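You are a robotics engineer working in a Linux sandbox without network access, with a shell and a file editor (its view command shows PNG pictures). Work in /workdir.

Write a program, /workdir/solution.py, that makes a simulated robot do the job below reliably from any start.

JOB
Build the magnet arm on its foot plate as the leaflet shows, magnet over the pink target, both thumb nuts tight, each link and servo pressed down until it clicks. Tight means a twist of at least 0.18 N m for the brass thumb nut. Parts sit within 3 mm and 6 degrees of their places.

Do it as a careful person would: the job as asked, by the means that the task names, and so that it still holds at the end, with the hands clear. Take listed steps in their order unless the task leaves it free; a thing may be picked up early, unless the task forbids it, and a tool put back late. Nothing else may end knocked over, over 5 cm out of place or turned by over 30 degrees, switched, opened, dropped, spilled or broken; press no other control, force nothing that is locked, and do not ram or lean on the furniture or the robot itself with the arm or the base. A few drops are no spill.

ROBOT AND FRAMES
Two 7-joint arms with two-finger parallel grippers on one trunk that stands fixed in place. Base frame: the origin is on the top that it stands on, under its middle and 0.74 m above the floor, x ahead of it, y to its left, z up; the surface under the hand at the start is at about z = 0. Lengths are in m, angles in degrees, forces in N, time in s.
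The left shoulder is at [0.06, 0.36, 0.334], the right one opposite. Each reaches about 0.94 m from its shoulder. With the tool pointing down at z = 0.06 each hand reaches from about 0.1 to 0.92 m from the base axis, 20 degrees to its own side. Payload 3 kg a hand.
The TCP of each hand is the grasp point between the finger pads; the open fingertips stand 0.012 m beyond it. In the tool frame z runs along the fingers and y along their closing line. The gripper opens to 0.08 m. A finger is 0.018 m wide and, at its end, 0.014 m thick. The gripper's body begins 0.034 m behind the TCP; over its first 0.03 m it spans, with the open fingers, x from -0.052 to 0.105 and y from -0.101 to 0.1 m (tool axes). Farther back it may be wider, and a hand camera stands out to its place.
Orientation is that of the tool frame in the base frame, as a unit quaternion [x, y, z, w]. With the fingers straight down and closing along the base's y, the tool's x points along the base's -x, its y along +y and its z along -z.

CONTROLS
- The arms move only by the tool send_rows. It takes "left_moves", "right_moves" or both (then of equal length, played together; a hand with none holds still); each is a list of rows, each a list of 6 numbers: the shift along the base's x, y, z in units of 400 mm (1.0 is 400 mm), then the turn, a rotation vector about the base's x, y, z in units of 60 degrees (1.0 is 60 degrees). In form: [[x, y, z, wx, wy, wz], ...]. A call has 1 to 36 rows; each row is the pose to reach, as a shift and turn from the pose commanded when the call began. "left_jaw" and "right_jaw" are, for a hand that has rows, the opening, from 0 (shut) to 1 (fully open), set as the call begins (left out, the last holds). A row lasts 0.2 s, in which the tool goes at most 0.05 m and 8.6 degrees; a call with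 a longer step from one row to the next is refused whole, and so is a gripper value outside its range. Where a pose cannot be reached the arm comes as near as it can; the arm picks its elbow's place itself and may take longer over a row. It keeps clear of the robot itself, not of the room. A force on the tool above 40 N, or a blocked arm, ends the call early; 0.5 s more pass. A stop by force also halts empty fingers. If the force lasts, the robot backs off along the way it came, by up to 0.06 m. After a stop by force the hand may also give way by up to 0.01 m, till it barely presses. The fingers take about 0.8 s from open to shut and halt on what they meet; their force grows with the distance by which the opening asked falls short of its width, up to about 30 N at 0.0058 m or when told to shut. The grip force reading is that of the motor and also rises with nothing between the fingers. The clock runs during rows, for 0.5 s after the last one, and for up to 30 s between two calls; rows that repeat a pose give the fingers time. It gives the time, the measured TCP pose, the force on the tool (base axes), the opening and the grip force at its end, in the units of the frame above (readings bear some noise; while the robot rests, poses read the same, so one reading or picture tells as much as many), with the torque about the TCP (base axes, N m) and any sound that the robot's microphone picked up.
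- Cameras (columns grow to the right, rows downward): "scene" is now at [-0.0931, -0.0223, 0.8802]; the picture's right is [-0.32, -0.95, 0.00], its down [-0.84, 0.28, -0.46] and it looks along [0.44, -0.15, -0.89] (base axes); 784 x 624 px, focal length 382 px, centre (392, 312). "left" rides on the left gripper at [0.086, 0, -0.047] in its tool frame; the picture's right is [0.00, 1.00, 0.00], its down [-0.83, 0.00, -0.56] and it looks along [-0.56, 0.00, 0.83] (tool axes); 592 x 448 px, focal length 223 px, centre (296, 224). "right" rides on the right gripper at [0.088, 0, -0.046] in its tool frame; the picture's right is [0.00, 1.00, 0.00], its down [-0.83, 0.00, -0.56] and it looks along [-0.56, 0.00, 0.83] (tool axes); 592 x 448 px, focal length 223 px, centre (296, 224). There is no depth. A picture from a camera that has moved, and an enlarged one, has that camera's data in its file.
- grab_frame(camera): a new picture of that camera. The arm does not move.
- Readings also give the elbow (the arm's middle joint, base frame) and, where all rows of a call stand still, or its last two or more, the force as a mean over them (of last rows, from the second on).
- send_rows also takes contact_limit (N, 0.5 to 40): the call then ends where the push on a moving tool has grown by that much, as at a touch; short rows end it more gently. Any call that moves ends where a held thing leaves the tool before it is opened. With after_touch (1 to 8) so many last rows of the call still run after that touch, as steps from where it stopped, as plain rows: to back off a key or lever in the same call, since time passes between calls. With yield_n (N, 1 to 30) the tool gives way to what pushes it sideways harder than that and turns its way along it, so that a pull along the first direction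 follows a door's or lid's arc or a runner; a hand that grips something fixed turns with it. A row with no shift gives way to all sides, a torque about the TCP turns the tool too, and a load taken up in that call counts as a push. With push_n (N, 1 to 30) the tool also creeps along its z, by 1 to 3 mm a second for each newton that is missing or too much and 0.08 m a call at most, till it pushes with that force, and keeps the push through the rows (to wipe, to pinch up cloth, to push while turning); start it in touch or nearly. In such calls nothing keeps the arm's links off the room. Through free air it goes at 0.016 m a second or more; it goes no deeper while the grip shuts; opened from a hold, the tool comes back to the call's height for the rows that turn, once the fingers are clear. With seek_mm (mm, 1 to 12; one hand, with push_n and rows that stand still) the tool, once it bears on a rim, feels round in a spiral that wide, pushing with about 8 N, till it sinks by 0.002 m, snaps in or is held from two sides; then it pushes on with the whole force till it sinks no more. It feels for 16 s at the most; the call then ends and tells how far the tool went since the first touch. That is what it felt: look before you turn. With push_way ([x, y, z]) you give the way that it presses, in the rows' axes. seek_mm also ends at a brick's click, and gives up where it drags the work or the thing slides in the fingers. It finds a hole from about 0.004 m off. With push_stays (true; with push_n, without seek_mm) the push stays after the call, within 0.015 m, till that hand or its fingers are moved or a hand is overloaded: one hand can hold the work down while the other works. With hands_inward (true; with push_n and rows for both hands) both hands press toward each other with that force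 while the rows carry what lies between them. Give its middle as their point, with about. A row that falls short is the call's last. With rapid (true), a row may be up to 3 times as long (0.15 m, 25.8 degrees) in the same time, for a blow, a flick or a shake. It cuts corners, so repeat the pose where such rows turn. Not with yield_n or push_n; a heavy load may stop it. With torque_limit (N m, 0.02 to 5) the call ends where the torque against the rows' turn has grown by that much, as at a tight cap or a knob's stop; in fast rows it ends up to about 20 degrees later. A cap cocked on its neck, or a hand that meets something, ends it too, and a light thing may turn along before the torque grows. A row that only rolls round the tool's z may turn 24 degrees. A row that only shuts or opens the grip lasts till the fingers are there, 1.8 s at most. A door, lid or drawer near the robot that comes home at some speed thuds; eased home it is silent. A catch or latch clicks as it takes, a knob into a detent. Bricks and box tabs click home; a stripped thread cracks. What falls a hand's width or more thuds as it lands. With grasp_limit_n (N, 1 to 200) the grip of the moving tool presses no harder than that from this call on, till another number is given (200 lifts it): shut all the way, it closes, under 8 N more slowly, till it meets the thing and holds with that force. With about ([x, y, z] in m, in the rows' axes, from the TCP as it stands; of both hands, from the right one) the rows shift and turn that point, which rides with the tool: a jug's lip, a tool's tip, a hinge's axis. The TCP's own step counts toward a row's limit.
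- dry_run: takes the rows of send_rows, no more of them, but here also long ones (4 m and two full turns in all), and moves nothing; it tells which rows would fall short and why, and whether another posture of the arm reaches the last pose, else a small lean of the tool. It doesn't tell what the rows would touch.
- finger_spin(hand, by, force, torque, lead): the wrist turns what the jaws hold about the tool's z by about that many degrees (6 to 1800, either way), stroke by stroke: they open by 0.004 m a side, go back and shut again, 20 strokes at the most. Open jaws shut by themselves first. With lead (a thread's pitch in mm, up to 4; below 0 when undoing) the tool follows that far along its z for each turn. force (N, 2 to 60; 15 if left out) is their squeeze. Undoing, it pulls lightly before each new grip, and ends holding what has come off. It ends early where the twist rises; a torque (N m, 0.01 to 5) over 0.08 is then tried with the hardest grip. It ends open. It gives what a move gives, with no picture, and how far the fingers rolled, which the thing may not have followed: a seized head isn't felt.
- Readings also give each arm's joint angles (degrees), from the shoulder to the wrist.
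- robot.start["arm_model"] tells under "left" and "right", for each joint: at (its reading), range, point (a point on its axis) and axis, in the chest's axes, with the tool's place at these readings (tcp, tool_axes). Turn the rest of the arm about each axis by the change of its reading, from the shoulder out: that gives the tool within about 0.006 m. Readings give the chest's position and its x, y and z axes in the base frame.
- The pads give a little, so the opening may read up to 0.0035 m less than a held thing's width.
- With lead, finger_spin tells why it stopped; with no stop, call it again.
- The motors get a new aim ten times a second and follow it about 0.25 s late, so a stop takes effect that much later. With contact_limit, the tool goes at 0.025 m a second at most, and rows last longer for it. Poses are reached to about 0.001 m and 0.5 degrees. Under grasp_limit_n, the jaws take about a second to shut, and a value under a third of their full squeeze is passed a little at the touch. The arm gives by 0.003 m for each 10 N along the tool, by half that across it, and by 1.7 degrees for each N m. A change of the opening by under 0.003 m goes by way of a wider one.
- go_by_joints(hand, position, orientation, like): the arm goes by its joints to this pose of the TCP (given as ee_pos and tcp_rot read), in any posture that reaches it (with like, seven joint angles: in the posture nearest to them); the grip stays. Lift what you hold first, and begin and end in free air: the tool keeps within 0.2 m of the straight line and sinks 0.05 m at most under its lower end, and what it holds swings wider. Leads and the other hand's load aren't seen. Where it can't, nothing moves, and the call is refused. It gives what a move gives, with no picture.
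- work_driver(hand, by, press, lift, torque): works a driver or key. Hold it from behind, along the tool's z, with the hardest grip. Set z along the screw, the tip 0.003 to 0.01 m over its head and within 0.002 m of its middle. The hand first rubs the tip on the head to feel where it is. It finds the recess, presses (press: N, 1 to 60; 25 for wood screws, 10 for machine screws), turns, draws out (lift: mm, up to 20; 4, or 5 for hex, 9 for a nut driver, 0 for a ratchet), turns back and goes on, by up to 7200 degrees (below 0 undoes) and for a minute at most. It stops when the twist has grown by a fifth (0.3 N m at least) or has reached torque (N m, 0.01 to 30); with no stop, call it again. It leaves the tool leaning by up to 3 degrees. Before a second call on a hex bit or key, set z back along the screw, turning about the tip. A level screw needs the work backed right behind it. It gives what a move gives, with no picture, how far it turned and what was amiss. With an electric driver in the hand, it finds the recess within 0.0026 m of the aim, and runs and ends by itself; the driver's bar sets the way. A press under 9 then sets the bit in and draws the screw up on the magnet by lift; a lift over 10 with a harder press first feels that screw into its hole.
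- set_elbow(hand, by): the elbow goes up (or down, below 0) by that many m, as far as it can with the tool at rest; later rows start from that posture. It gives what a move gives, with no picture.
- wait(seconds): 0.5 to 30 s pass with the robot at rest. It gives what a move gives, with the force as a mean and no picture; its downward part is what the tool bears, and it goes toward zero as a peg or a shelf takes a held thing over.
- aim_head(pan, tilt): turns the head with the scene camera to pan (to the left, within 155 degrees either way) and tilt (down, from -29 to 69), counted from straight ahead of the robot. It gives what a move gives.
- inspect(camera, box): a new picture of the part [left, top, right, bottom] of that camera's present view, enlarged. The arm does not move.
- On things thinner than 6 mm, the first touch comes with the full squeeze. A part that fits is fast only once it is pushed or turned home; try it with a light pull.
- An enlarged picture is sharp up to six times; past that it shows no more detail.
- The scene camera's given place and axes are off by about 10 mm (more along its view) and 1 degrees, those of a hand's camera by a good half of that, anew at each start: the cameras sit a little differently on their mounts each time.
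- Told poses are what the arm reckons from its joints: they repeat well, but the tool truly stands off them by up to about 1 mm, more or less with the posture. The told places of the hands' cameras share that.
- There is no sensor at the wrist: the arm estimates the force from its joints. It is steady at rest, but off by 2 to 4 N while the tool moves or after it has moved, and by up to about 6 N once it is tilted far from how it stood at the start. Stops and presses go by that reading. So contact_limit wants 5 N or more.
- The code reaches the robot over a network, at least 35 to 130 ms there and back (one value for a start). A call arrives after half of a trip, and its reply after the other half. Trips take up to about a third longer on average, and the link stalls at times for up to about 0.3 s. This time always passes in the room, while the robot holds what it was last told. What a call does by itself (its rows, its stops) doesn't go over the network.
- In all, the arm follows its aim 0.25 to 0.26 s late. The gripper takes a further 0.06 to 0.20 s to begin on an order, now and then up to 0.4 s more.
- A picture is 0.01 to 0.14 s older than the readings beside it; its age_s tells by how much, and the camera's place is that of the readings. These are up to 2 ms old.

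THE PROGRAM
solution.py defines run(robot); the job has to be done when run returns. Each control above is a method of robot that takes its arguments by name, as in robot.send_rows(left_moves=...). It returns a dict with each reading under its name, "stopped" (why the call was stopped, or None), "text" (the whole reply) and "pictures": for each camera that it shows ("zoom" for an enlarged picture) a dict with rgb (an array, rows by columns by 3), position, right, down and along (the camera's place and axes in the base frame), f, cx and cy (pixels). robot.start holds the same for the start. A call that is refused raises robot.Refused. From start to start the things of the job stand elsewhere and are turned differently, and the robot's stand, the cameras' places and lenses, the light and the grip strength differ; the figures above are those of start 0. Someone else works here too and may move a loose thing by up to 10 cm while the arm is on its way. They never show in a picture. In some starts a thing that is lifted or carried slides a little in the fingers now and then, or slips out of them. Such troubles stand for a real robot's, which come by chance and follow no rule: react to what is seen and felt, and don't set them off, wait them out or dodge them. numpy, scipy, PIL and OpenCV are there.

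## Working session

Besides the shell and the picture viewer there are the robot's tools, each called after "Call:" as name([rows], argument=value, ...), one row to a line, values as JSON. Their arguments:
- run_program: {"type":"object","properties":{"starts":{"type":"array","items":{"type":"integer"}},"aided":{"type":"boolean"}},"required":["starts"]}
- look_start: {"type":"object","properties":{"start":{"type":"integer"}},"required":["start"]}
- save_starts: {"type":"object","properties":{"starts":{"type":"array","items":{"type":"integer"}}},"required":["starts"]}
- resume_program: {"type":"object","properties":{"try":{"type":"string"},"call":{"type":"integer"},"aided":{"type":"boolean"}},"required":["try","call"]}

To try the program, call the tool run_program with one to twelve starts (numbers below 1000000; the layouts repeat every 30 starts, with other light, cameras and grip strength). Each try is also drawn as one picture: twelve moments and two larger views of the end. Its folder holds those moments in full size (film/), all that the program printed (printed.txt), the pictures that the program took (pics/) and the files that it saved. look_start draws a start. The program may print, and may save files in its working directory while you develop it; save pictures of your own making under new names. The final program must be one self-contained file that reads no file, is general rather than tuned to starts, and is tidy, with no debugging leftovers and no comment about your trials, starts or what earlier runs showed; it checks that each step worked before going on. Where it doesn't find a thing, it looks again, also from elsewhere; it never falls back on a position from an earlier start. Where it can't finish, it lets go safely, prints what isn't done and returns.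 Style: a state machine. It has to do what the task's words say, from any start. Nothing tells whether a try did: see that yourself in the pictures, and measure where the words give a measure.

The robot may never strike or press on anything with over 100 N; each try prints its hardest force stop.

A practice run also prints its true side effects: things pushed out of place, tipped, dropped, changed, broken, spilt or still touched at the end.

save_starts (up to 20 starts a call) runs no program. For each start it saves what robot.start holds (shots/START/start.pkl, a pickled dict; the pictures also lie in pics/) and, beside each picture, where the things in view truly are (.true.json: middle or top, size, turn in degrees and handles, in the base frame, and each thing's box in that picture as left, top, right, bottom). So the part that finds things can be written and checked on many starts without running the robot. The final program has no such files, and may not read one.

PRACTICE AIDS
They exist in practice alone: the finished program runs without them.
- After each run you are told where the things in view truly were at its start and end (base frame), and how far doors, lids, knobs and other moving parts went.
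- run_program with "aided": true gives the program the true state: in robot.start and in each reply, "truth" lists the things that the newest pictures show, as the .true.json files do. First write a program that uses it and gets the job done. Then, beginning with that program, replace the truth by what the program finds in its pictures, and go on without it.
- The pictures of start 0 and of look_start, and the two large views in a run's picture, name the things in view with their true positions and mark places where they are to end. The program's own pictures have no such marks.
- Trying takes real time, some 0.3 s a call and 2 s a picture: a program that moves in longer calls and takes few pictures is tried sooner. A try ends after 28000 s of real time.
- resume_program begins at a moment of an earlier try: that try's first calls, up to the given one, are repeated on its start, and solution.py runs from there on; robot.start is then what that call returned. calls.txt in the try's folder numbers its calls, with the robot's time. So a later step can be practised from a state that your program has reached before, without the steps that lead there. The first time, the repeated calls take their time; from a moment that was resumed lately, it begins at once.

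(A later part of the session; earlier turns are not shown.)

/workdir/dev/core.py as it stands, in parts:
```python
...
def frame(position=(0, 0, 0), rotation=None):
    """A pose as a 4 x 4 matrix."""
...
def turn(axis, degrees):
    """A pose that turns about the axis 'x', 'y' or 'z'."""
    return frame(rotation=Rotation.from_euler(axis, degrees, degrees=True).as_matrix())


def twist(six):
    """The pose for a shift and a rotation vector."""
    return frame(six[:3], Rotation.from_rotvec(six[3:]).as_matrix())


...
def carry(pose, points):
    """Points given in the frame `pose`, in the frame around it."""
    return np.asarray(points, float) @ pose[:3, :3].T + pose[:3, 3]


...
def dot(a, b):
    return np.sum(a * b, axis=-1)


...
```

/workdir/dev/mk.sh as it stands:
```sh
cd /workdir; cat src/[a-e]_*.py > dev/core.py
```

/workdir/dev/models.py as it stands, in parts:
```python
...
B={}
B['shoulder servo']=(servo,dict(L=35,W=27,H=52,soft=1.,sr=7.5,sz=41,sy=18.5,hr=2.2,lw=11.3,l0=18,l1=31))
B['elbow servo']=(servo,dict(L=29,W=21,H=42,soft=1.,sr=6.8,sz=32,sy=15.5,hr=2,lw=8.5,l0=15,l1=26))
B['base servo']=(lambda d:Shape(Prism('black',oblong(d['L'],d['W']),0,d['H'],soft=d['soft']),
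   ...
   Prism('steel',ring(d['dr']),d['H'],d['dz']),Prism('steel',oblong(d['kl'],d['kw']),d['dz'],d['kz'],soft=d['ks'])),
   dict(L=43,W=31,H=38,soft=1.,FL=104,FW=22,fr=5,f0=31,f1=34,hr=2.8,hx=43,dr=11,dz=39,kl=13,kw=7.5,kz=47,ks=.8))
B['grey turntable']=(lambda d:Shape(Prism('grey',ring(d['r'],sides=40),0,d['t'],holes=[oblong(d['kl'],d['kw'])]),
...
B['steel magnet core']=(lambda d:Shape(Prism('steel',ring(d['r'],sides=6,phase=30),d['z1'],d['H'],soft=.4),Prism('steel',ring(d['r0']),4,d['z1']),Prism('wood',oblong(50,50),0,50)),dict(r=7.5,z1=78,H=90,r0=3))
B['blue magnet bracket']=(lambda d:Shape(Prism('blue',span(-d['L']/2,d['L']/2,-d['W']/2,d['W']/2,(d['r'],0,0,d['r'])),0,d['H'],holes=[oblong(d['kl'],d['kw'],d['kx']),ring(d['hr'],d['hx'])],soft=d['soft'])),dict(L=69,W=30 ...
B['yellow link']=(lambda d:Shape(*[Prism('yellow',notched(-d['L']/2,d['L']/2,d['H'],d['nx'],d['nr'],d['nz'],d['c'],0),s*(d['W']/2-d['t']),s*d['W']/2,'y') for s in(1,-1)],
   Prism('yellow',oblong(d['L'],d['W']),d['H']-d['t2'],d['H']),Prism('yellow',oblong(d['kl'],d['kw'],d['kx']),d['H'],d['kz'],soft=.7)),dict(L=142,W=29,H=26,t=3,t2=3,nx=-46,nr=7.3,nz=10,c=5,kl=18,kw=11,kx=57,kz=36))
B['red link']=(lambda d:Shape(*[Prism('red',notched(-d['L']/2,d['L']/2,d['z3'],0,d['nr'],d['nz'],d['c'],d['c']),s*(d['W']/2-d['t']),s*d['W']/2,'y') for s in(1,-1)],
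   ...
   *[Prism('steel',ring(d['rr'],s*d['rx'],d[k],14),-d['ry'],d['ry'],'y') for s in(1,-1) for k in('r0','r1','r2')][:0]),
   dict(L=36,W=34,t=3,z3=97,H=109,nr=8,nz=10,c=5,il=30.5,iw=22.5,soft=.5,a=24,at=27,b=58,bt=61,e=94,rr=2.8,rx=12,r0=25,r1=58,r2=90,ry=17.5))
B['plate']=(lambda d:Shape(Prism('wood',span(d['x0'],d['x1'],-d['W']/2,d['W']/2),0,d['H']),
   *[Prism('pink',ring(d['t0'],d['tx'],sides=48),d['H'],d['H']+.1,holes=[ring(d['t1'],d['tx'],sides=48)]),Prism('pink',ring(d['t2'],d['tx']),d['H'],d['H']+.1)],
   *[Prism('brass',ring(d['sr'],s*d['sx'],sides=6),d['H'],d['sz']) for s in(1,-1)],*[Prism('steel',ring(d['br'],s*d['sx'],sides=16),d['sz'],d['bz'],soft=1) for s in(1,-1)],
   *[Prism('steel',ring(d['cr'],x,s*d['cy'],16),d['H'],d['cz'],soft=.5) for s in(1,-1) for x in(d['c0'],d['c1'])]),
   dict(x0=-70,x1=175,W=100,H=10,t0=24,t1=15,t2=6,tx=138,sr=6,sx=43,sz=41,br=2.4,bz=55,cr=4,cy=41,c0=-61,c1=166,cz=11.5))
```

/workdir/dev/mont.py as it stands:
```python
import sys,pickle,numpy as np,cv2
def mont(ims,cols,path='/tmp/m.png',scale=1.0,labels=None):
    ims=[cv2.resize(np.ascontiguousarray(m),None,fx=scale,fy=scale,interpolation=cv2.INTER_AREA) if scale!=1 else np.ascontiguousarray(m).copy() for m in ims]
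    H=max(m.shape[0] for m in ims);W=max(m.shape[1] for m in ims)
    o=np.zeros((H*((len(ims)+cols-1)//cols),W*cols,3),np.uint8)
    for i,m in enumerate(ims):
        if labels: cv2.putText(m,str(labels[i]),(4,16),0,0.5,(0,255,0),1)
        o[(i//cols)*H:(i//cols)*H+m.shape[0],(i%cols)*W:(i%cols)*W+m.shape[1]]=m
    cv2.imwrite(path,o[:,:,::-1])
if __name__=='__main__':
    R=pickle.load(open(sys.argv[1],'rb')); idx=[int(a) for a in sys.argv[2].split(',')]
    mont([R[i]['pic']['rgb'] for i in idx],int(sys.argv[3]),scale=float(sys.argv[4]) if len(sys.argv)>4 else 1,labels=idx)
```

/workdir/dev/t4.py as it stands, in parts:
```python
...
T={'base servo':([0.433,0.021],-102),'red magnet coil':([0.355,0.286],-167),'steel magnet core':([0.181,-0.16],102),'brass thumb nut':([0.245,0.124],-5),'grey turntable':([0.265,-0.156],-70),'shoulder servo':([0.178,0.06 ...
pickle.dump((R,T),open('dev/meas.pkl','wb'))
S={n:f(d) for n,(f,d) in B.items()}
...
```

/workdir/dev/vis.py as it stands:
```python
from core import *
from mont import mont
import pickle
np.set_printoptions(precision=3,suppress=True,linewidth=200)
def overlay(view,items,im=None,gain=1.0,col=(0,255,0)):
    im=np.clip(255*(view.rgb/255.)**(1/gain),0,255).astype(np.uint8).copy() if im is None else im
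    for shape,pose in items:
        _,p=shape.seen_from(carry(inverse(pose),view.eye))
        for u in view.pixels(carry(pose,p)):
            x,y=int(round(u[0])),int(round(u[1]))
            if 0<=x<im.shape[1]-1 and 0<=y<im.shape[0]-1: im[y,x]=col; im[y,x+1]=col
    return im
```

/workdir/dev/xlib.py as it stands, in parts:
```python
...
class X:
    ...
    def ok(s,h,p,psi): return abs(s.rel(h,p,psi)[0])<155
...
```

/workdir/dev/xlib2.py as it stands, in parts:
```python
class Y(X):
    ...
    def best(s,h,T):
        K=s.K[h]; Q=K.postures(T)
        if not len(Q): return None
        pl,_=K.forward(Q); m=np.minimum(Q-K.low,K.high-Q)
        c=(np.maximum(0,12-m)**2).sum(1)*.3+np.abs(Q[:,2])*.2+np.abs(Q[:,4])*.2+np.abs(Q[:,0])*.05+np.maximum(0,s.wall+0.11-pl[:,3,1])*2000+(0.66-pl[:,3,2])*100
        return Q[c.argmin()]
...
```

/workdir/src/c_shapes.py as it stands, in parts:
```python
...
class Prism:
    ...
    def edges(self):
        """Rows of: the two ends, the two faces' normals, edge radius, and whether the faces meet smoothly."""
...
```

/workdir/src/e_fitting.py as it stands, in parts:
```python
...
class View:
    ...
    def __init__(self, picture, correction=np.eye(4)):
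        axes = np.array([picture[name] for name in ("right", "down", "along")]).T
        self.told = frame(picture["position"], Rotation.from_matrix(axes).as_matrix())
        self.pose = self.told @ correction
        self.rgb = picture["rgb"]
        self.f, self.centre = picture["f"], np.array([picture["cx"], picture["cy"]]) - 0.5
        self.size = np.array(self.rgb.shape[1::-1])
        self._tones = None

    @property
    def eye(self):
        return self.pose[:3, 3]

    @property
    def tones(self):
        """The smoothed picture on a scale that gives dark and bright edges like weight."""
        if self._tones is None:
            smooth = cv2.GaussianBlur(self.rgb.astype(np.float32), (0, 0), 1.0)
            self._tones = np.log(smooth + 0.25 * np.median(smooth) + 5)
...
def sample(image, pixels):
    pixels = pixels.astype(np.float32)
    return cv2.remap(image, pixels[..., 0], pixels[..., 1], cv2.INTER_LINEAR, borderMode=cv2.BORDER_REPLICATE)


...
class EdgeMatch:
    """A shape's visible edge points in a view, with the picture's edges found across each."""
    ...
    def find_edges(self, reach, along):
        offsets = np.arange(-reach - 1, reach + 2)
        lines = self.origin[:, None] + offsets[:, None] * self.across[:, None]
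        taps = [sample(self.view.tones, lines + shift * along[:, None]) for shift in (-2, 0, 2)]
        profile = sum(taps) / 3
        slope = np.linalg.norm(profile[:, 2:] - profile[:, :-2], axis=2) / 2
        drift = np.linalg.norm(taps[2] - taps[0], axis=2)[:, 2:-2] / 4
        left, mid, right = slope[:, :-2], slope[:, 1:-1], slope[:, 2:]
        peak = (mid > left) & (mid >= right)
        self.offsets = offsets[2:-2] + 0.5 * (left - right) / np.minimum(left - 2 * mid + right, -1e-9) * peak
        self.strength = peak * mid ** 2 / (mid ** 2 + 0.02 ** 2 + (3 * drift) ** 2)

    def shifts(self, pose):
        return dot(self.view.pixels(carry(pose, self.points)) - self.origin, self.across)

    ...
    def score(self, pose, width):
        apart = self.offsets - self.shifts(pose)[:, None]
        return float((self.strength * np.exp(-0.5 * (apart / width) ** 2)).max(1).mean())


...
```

View /tmp/m.png

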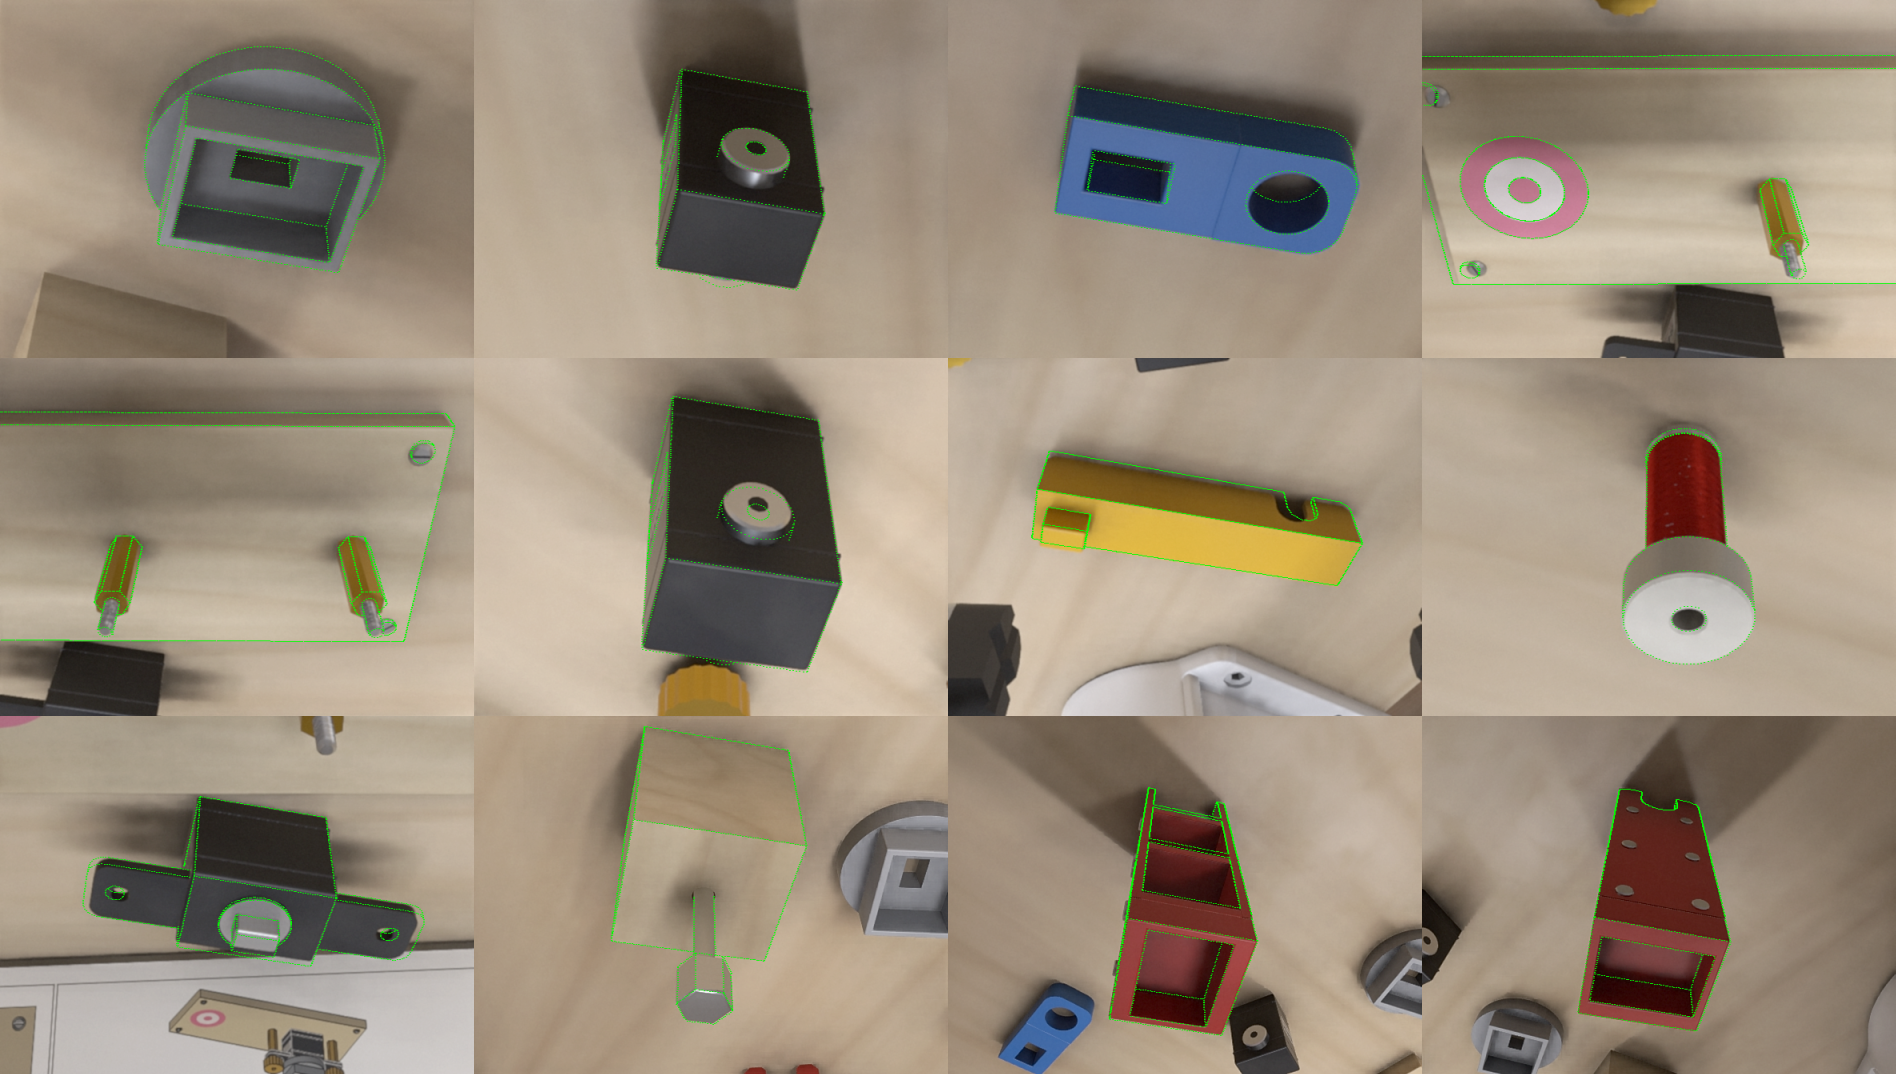

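```bash
cd /workdir; cat > dev/ba.py <<'EOF'
import sys; sys.path.insert(0,'dev')
from vis import *
import models
def tableof(f,d):
    P=[]
    class Fake:
        def __init__(s,*p): P.extend(p)
    old=models.Shape; models.Shape=Fake
    try: f(d)
    finally: models.Shape=old
    return np.concatenate([p.edges() for p in P])
def run(R,T,B,widths,fixed={},lens=False,mount=None):
    # R: recs with tag, cam, pic, [key]; T: key -> pose guess, prior
    S={n:f(d) for n,(f,d) in B.items() if any(r['tag']==n for r in R)}
    idx={};x0=[];sg=[]
    def add(k,v,s): idx[k]=np.arange(len(x0),len(x0)+len(v)); x0.extend(v); sg.extend(s)
    for r in R:
        r.setdefault('key',r['tag']); r.setdefault('mk',r['cam'])
        if ('m',r['mk']) not in idx: add(('m',r['mk']),[0]*10,[.01]*3+[.015]*3+([.02,.05,.01,.01] if lens else [1e-7]*4))
    for i,r in enumerate(R): add(('v',i),[0]*6,r.get('noise',[.0004]*3+[.001]*3))
    for k in {r['key'] for r in R}: add(('p',k),[0]*6,T[k][1])
    for n in S: add(('d',n),list(B[n][1].values()),[1e-4 if k in fixed.get(n,()) else .3 if k in('soft','ks') else 2 for k in B[n][1]])
    x0=np.array(x0,float);x=x0.copy();sg=np.array(sg)
    if mount:
        for k,m in mount.items(): x[idx['m',k]][:len(m)]; x[idx['m',k][:len(m)]]=m
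    def view(i,x):
        m=x[idx['m',R[i]['mk']]]; v=V[i]; v.pose=v.told@twist(x[idx['v',i]])@twist(m[:6]); v.f=R[i]['pic']['f']*(1+m[6]); v.centre=np.array([R[i]['pic']['cx'],R[i]['pic']['cy']])-.5+v.f*m[8:10]; v.k=m[7]; return v
    class V2(View):
        k=0
        def pixels(s,points):
            l=(np.asarray(points)-s.eye)@s.pose[:3,:3]; u=l[...,:2]/l[...,2:]
            return s.centre+s.f*u*(1+s.k*(u**2).sum(-1,keepdims=True))
    V=[V2(r['pic']) for r in R]
    pose=lambda i,x: T[R[i]['key']][0]@twist(x[idx['p',R[i]['key']]])
    for w in widths:
        D={n:dict(zip(B[n][1],x[idx['d',n]])) for n in S}
        S={n:B[n][0](D[n]) for n in S}
        tabs={n:[tableof(B[n][0],D[n])]+[tableof(B[n][0],dict(D[n],**{k:D[n][k]+.01})) for k in D[n]] for n in S}
        Ms=[]
        for i,r in enumerate(R):
            n=r['tag'];v=view(i,x);P=pose(i,x);M=EdgeMatch(v,S[n],P,3*w,[(S[n2],pose(j,x)) for j,n2 in r.get('block',[])],most=1500); s=S[n]
            cols=np.r_[idx['m',r['mk']],idx['v',i],idx['p',r['key']]]; J=[]
            for c in cols:
                y=x.copy();y[c]+=1e-6; view(i,y); J.append(M.shifts(pose(i,y))/1e-6)
            view(i,x); e=s.edge[M.chosen];sh=s.share[M.chosen,None]; off=(M.points-s.points[M.chosen])/np.maximum(s.soft[M.chosen,None],1e-9)
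            pt=lambda t:t[e,:3]+sh*(t[e,3:6]-t[e,:3])+off*t[e,12:13]
            for t in tabs[n][1:]: J.append(dot(v.pixels(carry(P,M.points+pt(t)-pt(tabs[n][0])))-M.origin,M.across)/.01)
            Ms.append((M,np.r_[cols,idx['d',n]],np.array(J).T))
        xs=x.copy()
        for it in range(8):
            H=np.diag(sg**-2.);g=-(x-x0)/sg**2
            for M,c,J in Ms:
                ap=M.offsets-(J@(x-xs)[c])[:,None]; vo=M.strength*np.exp(-.5*(ap/w)**2); t=vo.sum(1); er=(vo*ap).sum(1)/(t+1e-9); tr=t/(t+.35)*.25/(.5*w)**2
                H[np.ix_(c,c)]+=J.T@(tr[:,None]*J); g[c]+=J.T@(tr*er)
            x=x+np.linalg.solve(H,g)
    sd=np.sqrt(np.diag(np.linalg.inv(H))); D={n:dict(zip(B[n][1],x[idx['d',n]])) for n in S}; S={n:B[n][0](D[n]) for n in S}
    for k in idx:
        if k[0]=='m': print(k,(x[idx[k]][:3]*1000).round(2),np.degrees(x[idx[k]][3:6]).round(2),x[idx[k]][6:].round(4),'sd',(sd[idx[k]]*1000).round(2))
        if k[0]=='p': print(k,(x[idx[k]][:3]*1000).round(2),np.degrees(x[idx[k]][3:6]).round(2))
        if k[0]=='d': print(k[1],', '.join(f"{a}={b:.2f}"+('?' if s>.3 else '') for a,b,s in zip(D[k[1]],x[idx[k]],sd[idx[k]])))
    vv=np.array([x[idx['v',i]] for i in range(len(R))]); print('view noise mm/deg',(vv.std(0)[:3]*1000).round(2),np.degrees(vv.std(0)[3:]).round(3))
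    print('scores',[round(EdgeMatch(view(i,x),S[r['tag']],pose(i,x),4).score(pose(i,x),1.2),2) for i,r in enumerate(R)])
    return D,S,[view(i,x) for i in range(len(R))],[pose(i,x) for i in range(len(R))],{k[1]:x[idx[k]] for k in idx if k[0]=='m'}
if __name__=='__main__':
    R,T=pickle.load(open('dev/meas.pkl','rb'))
    T['plate']=([0.358,0.0935],-90)
    T={n:(frame(p+[0])@turn('z',y),[.0004,.0004,.0001,1e-4,1e-4,.006] if n!='plate' else [.01,.01,.0001,1e-4,1e-4,.03]) for n,(p,y) in T.items()}
    D,S,V,P,m=run(R,T,models.B,[30,20,14,10,7,5,4,3,2,2,1.5,1.5],lens=len(sys.argv)>1)
    pickle.dump(D,open('dev/dims.pkl','wb'))
    mont([overlay(V[i],[(S[R[i]['tag']],P[i])],gain=1.3) for i in (0,4,6,13,16,20,26,28,35,33,40,41)],4,scale=.8)
EOF
time python3 dev/ba.py lens
```

```text
('m', 'right') [ -6.57  -0.37 -14.92] [-0.56  0.09 -0.02] [-0.008 -0.011 -0.001  0.011] sd [0.16 0.15 0.4  1.32 0.9  0.85 1.46 1.02 0.77 1.62]
('m', 'left') [0.69 3.66 3.1 ] [-0.16  0.3   0.33] [-0.001 -0.006  0.003  0.004] sd [0.33 0.25 0.45 2.14 2.82 2.34 2.09 2.88 2.44 2.81]
('p', 'steel magnet core') [-1.42 -0.09 -0.01] [0.  0.  0.1]
('p', 'brass thumb nut') [ 0.3  -0.19  0.02] [ 0.    0.   -0.17]
('p', 'red magnet coil') [-0.02  0.1   0.02] [ 0.    0.   -0.04]
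('p', 'red link') [0.24 0.58 0.01] [ 0.    0.   -0.36]
('p', 'shoulder servo') [ 0.05  0.13 -0.  ] [-0.    0.    0.15]
('p', 'blue magnet bracket') [-0.21  0.35 -0.01] [0.   0.   0.31]
('p', 'grey turntable') [ 0.04  0.56 -0.02] [-0.    0.   -0.16]
('p', 'yellow link') [ 0.37 -0.64  0.01] [ 0.   -0.   -0.44]
('p', 'base servo') [-0.01  0.35 -0.02] [ 0.  -0.   0.2]
('p', 'elbow servo') [ 0.4  -0.49  0.01] [ 0.   -0.    0.15]
('p', 'plate') [13.41 -4.03 -0.01] [ 0.    0.   -0.03]
shoulder servo L=35.54, W=27.55, H=51.40, soft=-0.02, sr=7.06, sz=37.65, sy=17.94, hr=7.17, lw=13.69, l0=20.04, l1=31.65
elbow servo L=29.47, W=21.55, H=41.43, soft=0.15, sr=6.83, sz=30.49, sy=15.50, hr=2.06, lw=10.72, l0=14.85, l1=33.18
base servo L=45.68, W=31.89, H=37.61, soft=0.72, FL=104.42, FW=21.99, fr=5.19, f0=32.17, f1=35.79, hr=2.77, hx=43.20, dr=11.25, dz=39.87, kl=13.76, kw=7.87, kz=46.63, ks=0.33
grey turntable r=27.53, t=8.84, kl=34.19, kw=8.58, ol=42.21, ow=34.05, il=42.25, iw=34.16, H=20.58, soft=-0.08
brass thumb nut r=12.79, H=14.83, hr=2.72
red magnet coil r=13.75, z1=46.58, H=51.74, hr=13.57, r1=8.76, z0=2.20, r0=8.73
steel magnet core r=7.55, z1=78.66, H=89.64, r0=2.95
blue magnet bracket L=68.96, W=29.95, r=7.86, H=11.68, kl=24.25, kw=12.81, kx=-22.32, hr=9.43, hx=19.47, soft=-0.01
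yellow link L=142.29, W=28.93, H=23.72, t=0.18, t2=0.16, nx=-41.19, nr=7.27, nz=9.45, c=4.86?, kl=0.31, kw=10.18?, kx=71.22, kz=24.02
red link L=35.92, W=34.44, t=-0.08, z3=108.59, H=108.64, nr=7.39, nz=10.52?, c=4.66?, il=35.72, iw=34.29, soft=0.18, a=26.94?, at=26.99, b=60.51, bt=60.93, e=97.74, rr=2.80?, rx=12.00?, r0=25.00?, r1=58.00?, r2=90.00?, ry=17.50?
plate x0=-71.90, x1=172.51, W=99.74, H=11.09, t0=15.23, t1=15.30, t2=15.27, tx=137.67, sr=6.60, sx=43.26, sz=44.85, br=2.54, bz=56.86, cr=4.21, cy=45.98, c0=-68.01, c1=168.66, cz=10.78
view noise mm/deg [0.23 0.26 0.42] [0.06  0.057 0.059]
scores [0.61, 0.62, 0.66, 0.72, 0.64, 0.53, 0.74, 0.74, 0.75, 0.7, 0.75, 0.82, 0.8, 0.66, 0.77, 0.66, 0.53, 0.55, 0.43, 0.75, 0.73, 0.75, 0.75, 0.58, 0.79, 0.81, 0.88, 0.84, 0.59, 0.59, 0.51, 0.5, 0.36, 0.71, 0.68, 0.73, 0.69, 0.76, 0.74, 0.81, 0.78, 0.79, 0.76, 0.71]
real	0m24.170s
user	0m26.825s
sys	0m0.725s
```

```bash
cd /workdir; python3 - <<'EOF'
import re
s=open('src/e_fitting.py').read()
s=s.replace('''        self._tones = None

''','''        self.smooth = cv2.GaussianBlur(self.rgb.astype(np.float32), (0, 0), 1.0)
        self.brightness = float(np.median(self.smooth[::4, ::4]))

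''')
s=s[:s.index('    @property\n    def tones')]+s[s.index('    def pixels'):]
s=s.replace("sample(self.view.tones,","sample(self.view.smooth,")
s=s.replace('''        self.strength = peak * mid ** 2 / (mid ** 2 + 0.02 ** 2 + (3 * drift) ** 2)''','''        faint = 0.02 * (profile[:, 2:-2].mean(2) + 0.25 * self.view.brightness + 5)
        self.strength = peak * mid ** 2 / (mid ** 2 + faint ** 2 + (3 * drift) ** 2)''')
open('src/e_fitting.py','w').write(s)
s=open('dev/ba.py').read()
s=s.replace("H=np.diag(sg**-2.);g=-(x-x0)/sg**2","s2=sg.copy()\n            if w>4:\n                for n in S: s2[idx['d',n]]=1e-4\n            H=np.diag(s2**-2.);g=-(x-x0)/s2**2")
s=s.replace("[30,20,14,10,7,5,4,3,2,2,1.5,1.5]","[20,12,8,5,4,3,3,2,2,1.5,1.5,1.5]").replace("([0.358,0.0935],-90)","([0.354,0.080],-90)").replace("lens=len(sys.argv)>1)","lens=len(sys.argv)>1,mount={'right':[-.0065,0,-.015],'left':[0,.003,.003]})")
open('dev/ba.py','w').write(s)
s=open('dev/models.py').read()
s=s.replace("sr=7.5,sz=41,sy=18.5,hr=2.2,lw=11.3,l0=18,l1=31","sr=7.1,sz=38,sy=18.3,hr=2.1,lw=10.5,l0=20,l1=32").replace("L=35,W=27,H=52","L=36,W=28,H=52").replace("L=29,W=21,H=42","L=30,W=22,H=42").replace("sr=6.8,sz=32","sr=7,sz=31")
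s=s.replace("L=43,W=31,H=38,soft=1.,FL=104,FW=22,fr=5,f0=31,f1=34,hr=2.8,hx=43,dr=11,dz=39,kl=13,kw=7.5","L=46,W=32,H=38,soft=1.,FL=104,FW=22,fr=5,f0=33,f1=36,hr=2.8,hx=43,dr=11,dz=40,kl=14,kw=8")
s=s.replace("H=26,t=3,t2=3,nx=-46,nr=7.3,nz=10,c=5,kl=18,kw=11,kx=57,kz=36","H=24,t=3,t2=3,nx=-41,nr=7.3,nz=9.5,c=5,kl=18,kw=12,kx=58,kz=36")
s=s.replace("x0=-70,x1=175,W=100,H=10,t0=24,t1=15,t2=6,tx=138,sr=6,sx=43,sz=41,br=2.4,bz=55,cr=4,cy=41,c0=-61,c1=166,cz=11.5","x0=-72,x1=173,W=100,H=12,t0=24,t1=15,t2=6,tx=138,sr=6.6,sx=43,sz=45,br=2.5,bz=57,cr=4.2,cy=41,c0=-63,c1=164,cz=13")
s=s.replace("kl=19,kw=12,kx=-18,hr=9.7","kl=18.6,kw=12.6,kx=-19,hr=9.4")
open('dev/models.py','w').write(s)
EOF
sh dev/mk.sh; python3 dev/ba.py lens | grep "^('m\|noise"; python3 dev/ba.py | grep -v "^('p"
```

```text
('m', 'right') [ -6.49  -0.57 -15.64] [-0.58  0.17 -0.05] [-0.005 -0.01   0.     0.01 ] sd [0.16 0.14 0.4  1.26 0.87 0.85 1.44 0.93 0.73 1.53]
('m', 'left') [0.77 3.83 2.42] [-0.11  0.3   0.35] [ 0.002 -0.005  0.003  0.005] sd [0.33 0.26 0.49 2.28 2.93 2.34 2.34 3.11 2.58 2.99]
view noise mm/deg [0.2  0.24 0.3 ] [0.049 0.046 0.054]
('m', 'right') [ -6.51  -1.18 -16.07] [-0.16  0.16 -0.05] [-0. -0.  0.  0.] sd [0.16 0.12 0.28 0.39 0.63 0.85 0.   0.   0.   0.  ]
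('m', 'left') [0.75 3.59 2.65] [0.09 0.13 0.34] [ 0. -0.  0.  0.] sd [0.33 0.21 0.23 0.68 1.64 2.34 0.   0.   0.   0.  ]
shoulder servo L=35.70, W=27.74, H=51.23, soft=0.38, sr=7.11, sz=37.44, sy=18.23, hr=2.04, lw=11.14, l0=20.27, l1=31.57
elbow servo L=29.87, W=21.91, H=41.45, soft=0.80, sr=6.79, sz=30.44, sy=15.51, hr=2.12, lw=8.05, l0=15.38, l1=26.78
base servo L=45.38, W=31.76, H=37.29, soft=0.47, FL=104.05, FW=22.00, fr=5.20, f0=31.76, f1=35.50, hr=2.79, hx=43.02, dr=11.12, dz=39.56, kl=13.69, kw=7.86, kz=46.30, ks=0.55
grey turntable r=27.45, t=8.94, kl=14.65, kw=8.68, ol=42.08, ow=34.05, il=37.35, iw=29.30, H=20.65, soft=-0.12
brass thumb nut r=12.79, H=15.08, hr=2.78
red magnet coil r=13.61, z1=41.44, H=51.70, hr=3.16, r1=8.80, z0=2.63, r0=8.27
steel magnet core r=7.59, z1=78.69, H=89.55, r0=2.97
blue magnet bracket L=68.81, W=29.81, r=7.82, H=11.74, kl=18.89, kw=12.94, kx=-19.55, hr=9.48, hx=19.40, soft=0.05
yellow link L=141.66, W=28.93, H=23.75, t=3.21, t2=2.94, nx=-41.07, nr=7.38, nz=9.54, c=4.79?, kl=17.49, kw=11.66, kx=56.87, kz=35.32
red link L=36.18, W=34.80, t=3.07, z3=98.04, H=108.72, nr=7.40, nz=10.76?, c=4.25?, il=30.95, iw=22.88, soft=0.73, a=26.70?, at=26.71?, b=60.41, bt=60.76, e=94.21, rr=2.80?, rx=12.00?, r0=25.00?, r1=58.00?, r2=90.00?, ry=17.50?
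plate x0=-71.65, x1=171.81, W=99.33, H=11.39, t0=24.02, t1=15.19, t2=5.97, tx=137.24, sr=6.70, sx=43.15, sz=45.04, br=2.49, bz=57.07, cr=4.35, cy=40.03, c0=-62.22, c1=162.17, cz=12.02
view noise mm/deg [0.19 0.23 0.24] [0.051 0.044 0.056]
scores [0.69, 0.65, 0.63, 0.68, 0.66, 0.56, 0.77, 0.78, 0.8, 0.72, 0.77, 0.84, 0.86, 0.65, 0.8, 0.71, 0.52, 0.6, 0.46, 0.72, 0.67, 0.72, 0.73, 0.55, 0.79, 0.83, 0.86, 0.85, 0.81, 0.79, 0.52, 0.48, 0.36, 0.73, 0.69, 0.73, 0.69, 0.76, 0.74, 0.81, 0.81, 0.85, 0.78, 0.79]
```

View /tmp/m.png

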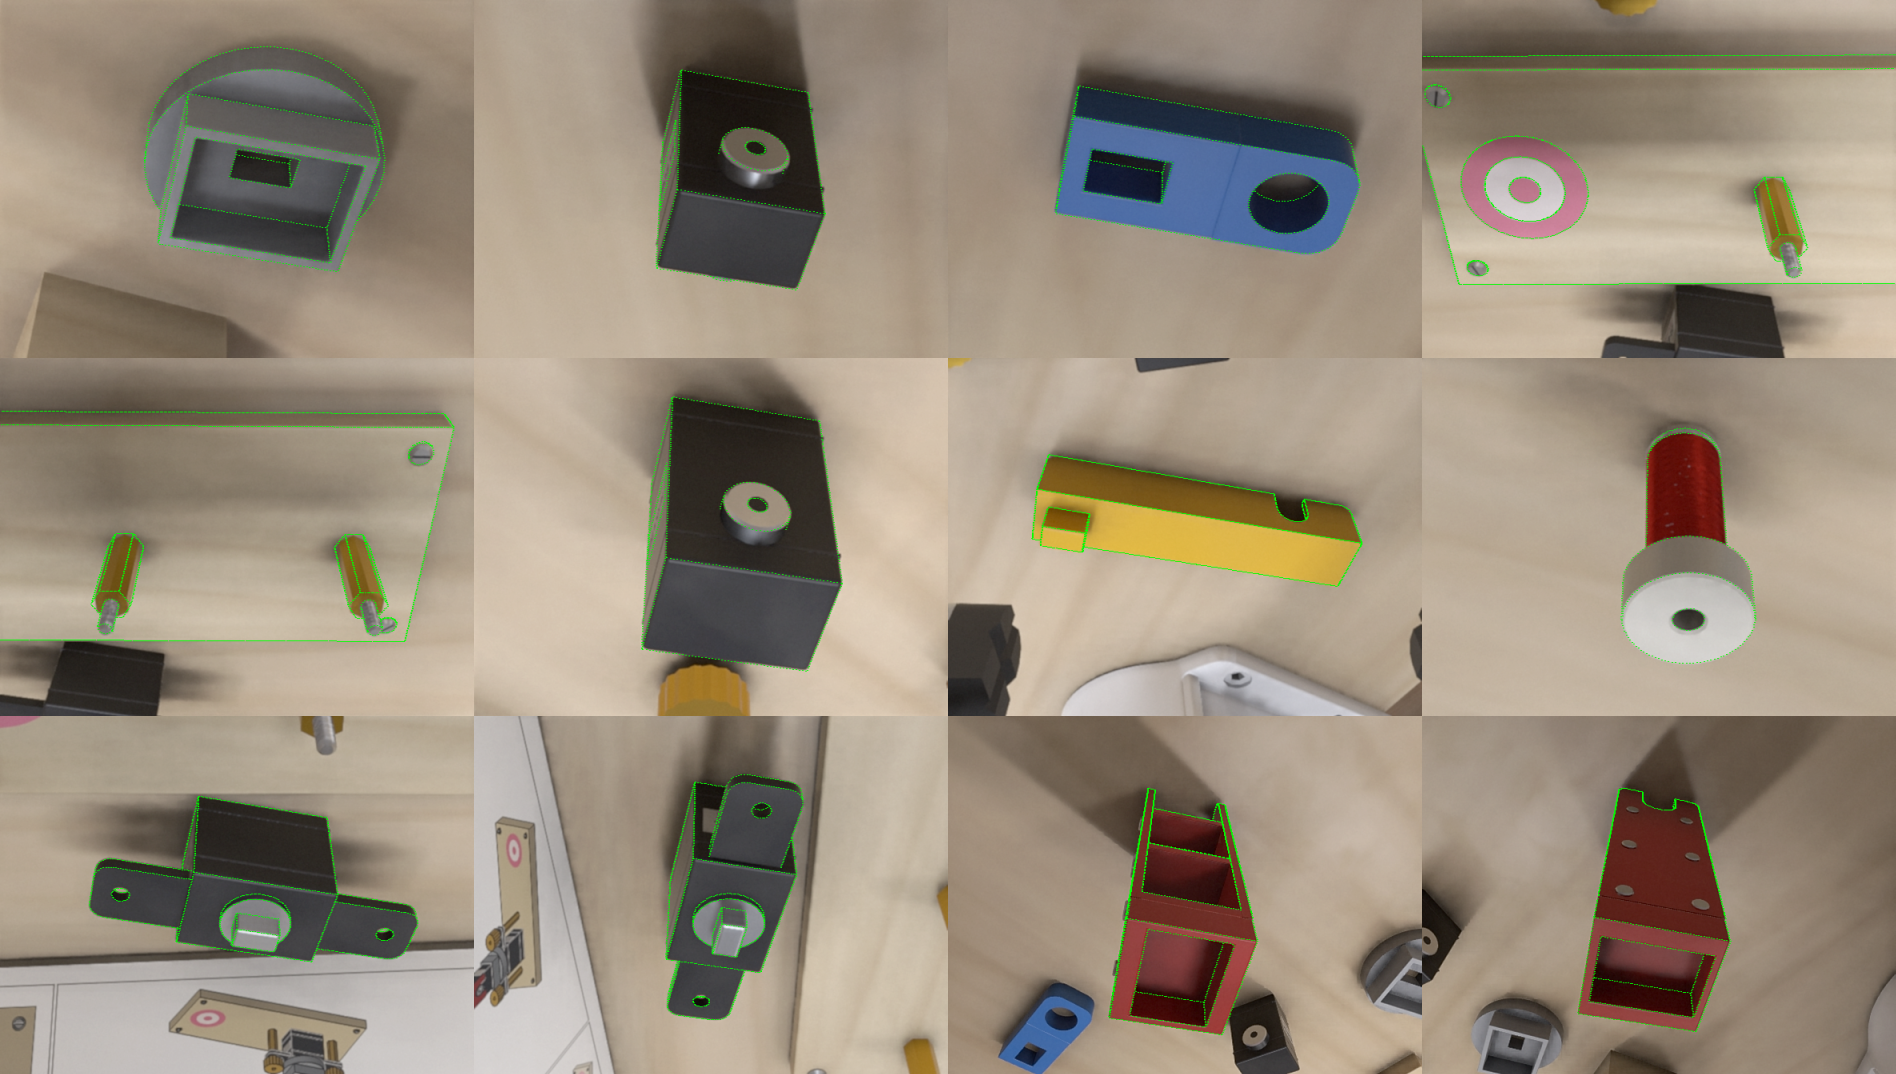

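```bash
cd /workdir; cat > dev/t5.py <<'EOF'
import sys; sys.path.insert(0,'dev')
from vis import *
for s in (0,3,5,7,9,12):
  for h in ('left','right'):
    im=cv2.GaussianBlur(pickle.load(open(f'shots/{s}/start.pkl','rb'))['pictures'][h]['rgb'].astype('f4'),(0,0),.8)
    g=np.linalg.norm(im[2:]-im[:-2],axis=2); xs=np.arange(10,582,4); best=None
    for a in np.arange(340,444,.5):
        for b in np.arange(-.03,.03,.002):
            y=np.clip(np.round(a+b*(xs-296)).astype(int),0,445); v=np.median(g[y,xs])
            if best is None or v>best[0]: best=(v,a,b)
    _,a,b=best; Y=[]
    for x in xs:
        y0=int(a+b*(x-296)); w=g[max(0,y0-4):min(445,y0+5),x]; k=w.argmax()+y0-4; l,m,r=g[k-1:k+2,x] if k<445 else (0,1,0); Y.append(k+.5*(l-r)/(l-2*m+r-1e-9))
    Y=np.array(Y); u=(xs-296)/223; ok=np.ones(len(u),bool)
    for _ in range(4): p=np.polyfit(u[ok],Y[ok],2); ok=abs(np.polyval(p,u)-Y)<max(.2,2*np.median(abs(np.polyval(p,u)-Y)))
    print(s,h,p.round(2),'k',round(p[0]/(p[2]-224),4),ok.sum())
EOF
python3 dev/t5.py
sed -i "s/ring(d\['sr'\],s\*d\['sx'\],sides=6)/ring(d['sr'],s*d['sx'],sides=6,phase=30)/; s/a=24,at=27,b=58,bt=61/a=27,at=30,b=60,bt=63.5/" dev/models.py;  python3 dev/ba.py lens | grep -v "^('p"
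```

```text
0 left [ -0.17   0.36 392.87] k -0.001 111
0 right [  0.2   -1.46 428.23] k 0.001 124
3 left [ -0.01  -1.73 441.4 ] k -0.0001 132
3 right [  0.05  -0.87 401.03] k 0.0003 111
5 left [ -0.04   1.35 403.74] k -0.0002 100
5 right [ -2.21  -6.17 346.25] k -0.0181 117
7 left [ -0.    -7.06 399.15] k -0.0 97
7 right [ -0.06  -0.76 421.  ] k -0.0003 108
9 left [  1.61  -0.24 371.49] k 0.0109 95
9 right [  0.19   4.12 408.54] k 0.001 114
12 left [  0.79   0.39 402.87] k 0.0044 112
12 right [ -1.74   5.93 351.4 ] k -0.0136 116
('m', 'right') [ -6.48  -0.56 -15.62] [-0.55  0.17 -0.05] [-0.006 -0.01   0.001  0.009] sd [0.16 0.14 0.39 1.23 0.86 0.84 1.4  0.91 0.72 1.49]
('m', 'left') [0.77 3.58 2.82] [-0.08  0.28  0.35] [-0.001 -0.004  0.003  0.003] sd [0.33 0.27 0.49 2.27 2.92 2.34 2.35 3.12 2.57 2.98]
shoulder servo L=35.83, W=27.81, H=51.59, soft=0.29, sr=7.15, sz=37.69, sy=18.32, hr=2.06, lw=11.19, l0=20.37, l1=31.76
elbow servo L=29.99, W=22.01, H=41.77, soft=0.88, sr=6.82, sz=30.66, sy=15.55, hr=2.13, lw=8.07, l0=15.55, l1=27.03
base servo L=45.63, W=31.91, H=37.59, soft=0.46, FL=104.58, FW=22.12, fr=5.24, f0=32.05, f1=35.84, hr=2.80, hx=43.25, dr=11.18, dz=39.86, kl=13.76, kw=7.89, kz=46.67, ks=0.54
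grey turntable r=27.55, t=8.98, kl=14.69, kw=8.69, ol=42.25, ow=34.16, il=37.39, iw=29.32, H=20.79, soft=-0.08
brass thumb nut r=12.85, H=15.21, hr=2.78
red magnet coil r=13.69, z1=41.74, H=52.08, hr=3.18, r1=8.85, z0=2.61, r0=8.35
steel magnet core r=7.59, z1=78.69, H=89.59, r0=2.97
blue magnet bracket L=69.06, W=29.93, r=7.85, H=11.85, kl=18.94, kw=12.96, kx=-19.61, hr=9.50, hx=19.46, soft=0.10
yellow link L=142.26, W=29.04, H=23.93, t=3.24, t2=2.94, nx=-41.19, nr=7.41, nz=9.61, c=4.76?, kl=17.61, kw=11.71, kx=57.08, kz=35.54
red link L=36.08, W=34.83, t=3.07, z3=98.03, H=108.72, nr=7.39, nz=11.04?, c=4.13?, il=30.97, iw=22.91, soft=0.68, a=26.50?, at=30.71?, b=60.24, bt=64.28, e=94.09, rr=2.80?, rx=12.00?, r0=25.00?, r1=58.00?, r2=90.00?, ry=17.50?
plate x0=-71.85, x1=172.18, W=99.70, H=11.42, t0=24.11, t1=15.23, t2=6.00, tx=137.45, sr=6.19, sx=43.07, sz=45.06, br=2.49, bz=57.32, cr=4.36, cy=40.17, c0=-62.35, c1=162.52, cz=12.06
view noise mm/deg [0.18 0.25 0.28] [0.049 0.045 0.053]
scores [0.7, 0.64, 0.63, 0.68, 0.66, 0.57, 0.77, 0.78, 0.8, 0.71, 0.79, 0.86, 0.86, 0.75, 0.86, 0.82, 0.7, 0.76, 0.71, 0.73, 0.68, 0.72, 0.74, 0.55, 0.79, 0.84, 0.86, 0.85, 0.81, 0.78, 0.52, 0.48, 0.36, 0.73, 0.69, 0.72, 0.69, 0.76, 0.74, 0.81, 0.81, 0.85, 0.81, 0.78]
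```

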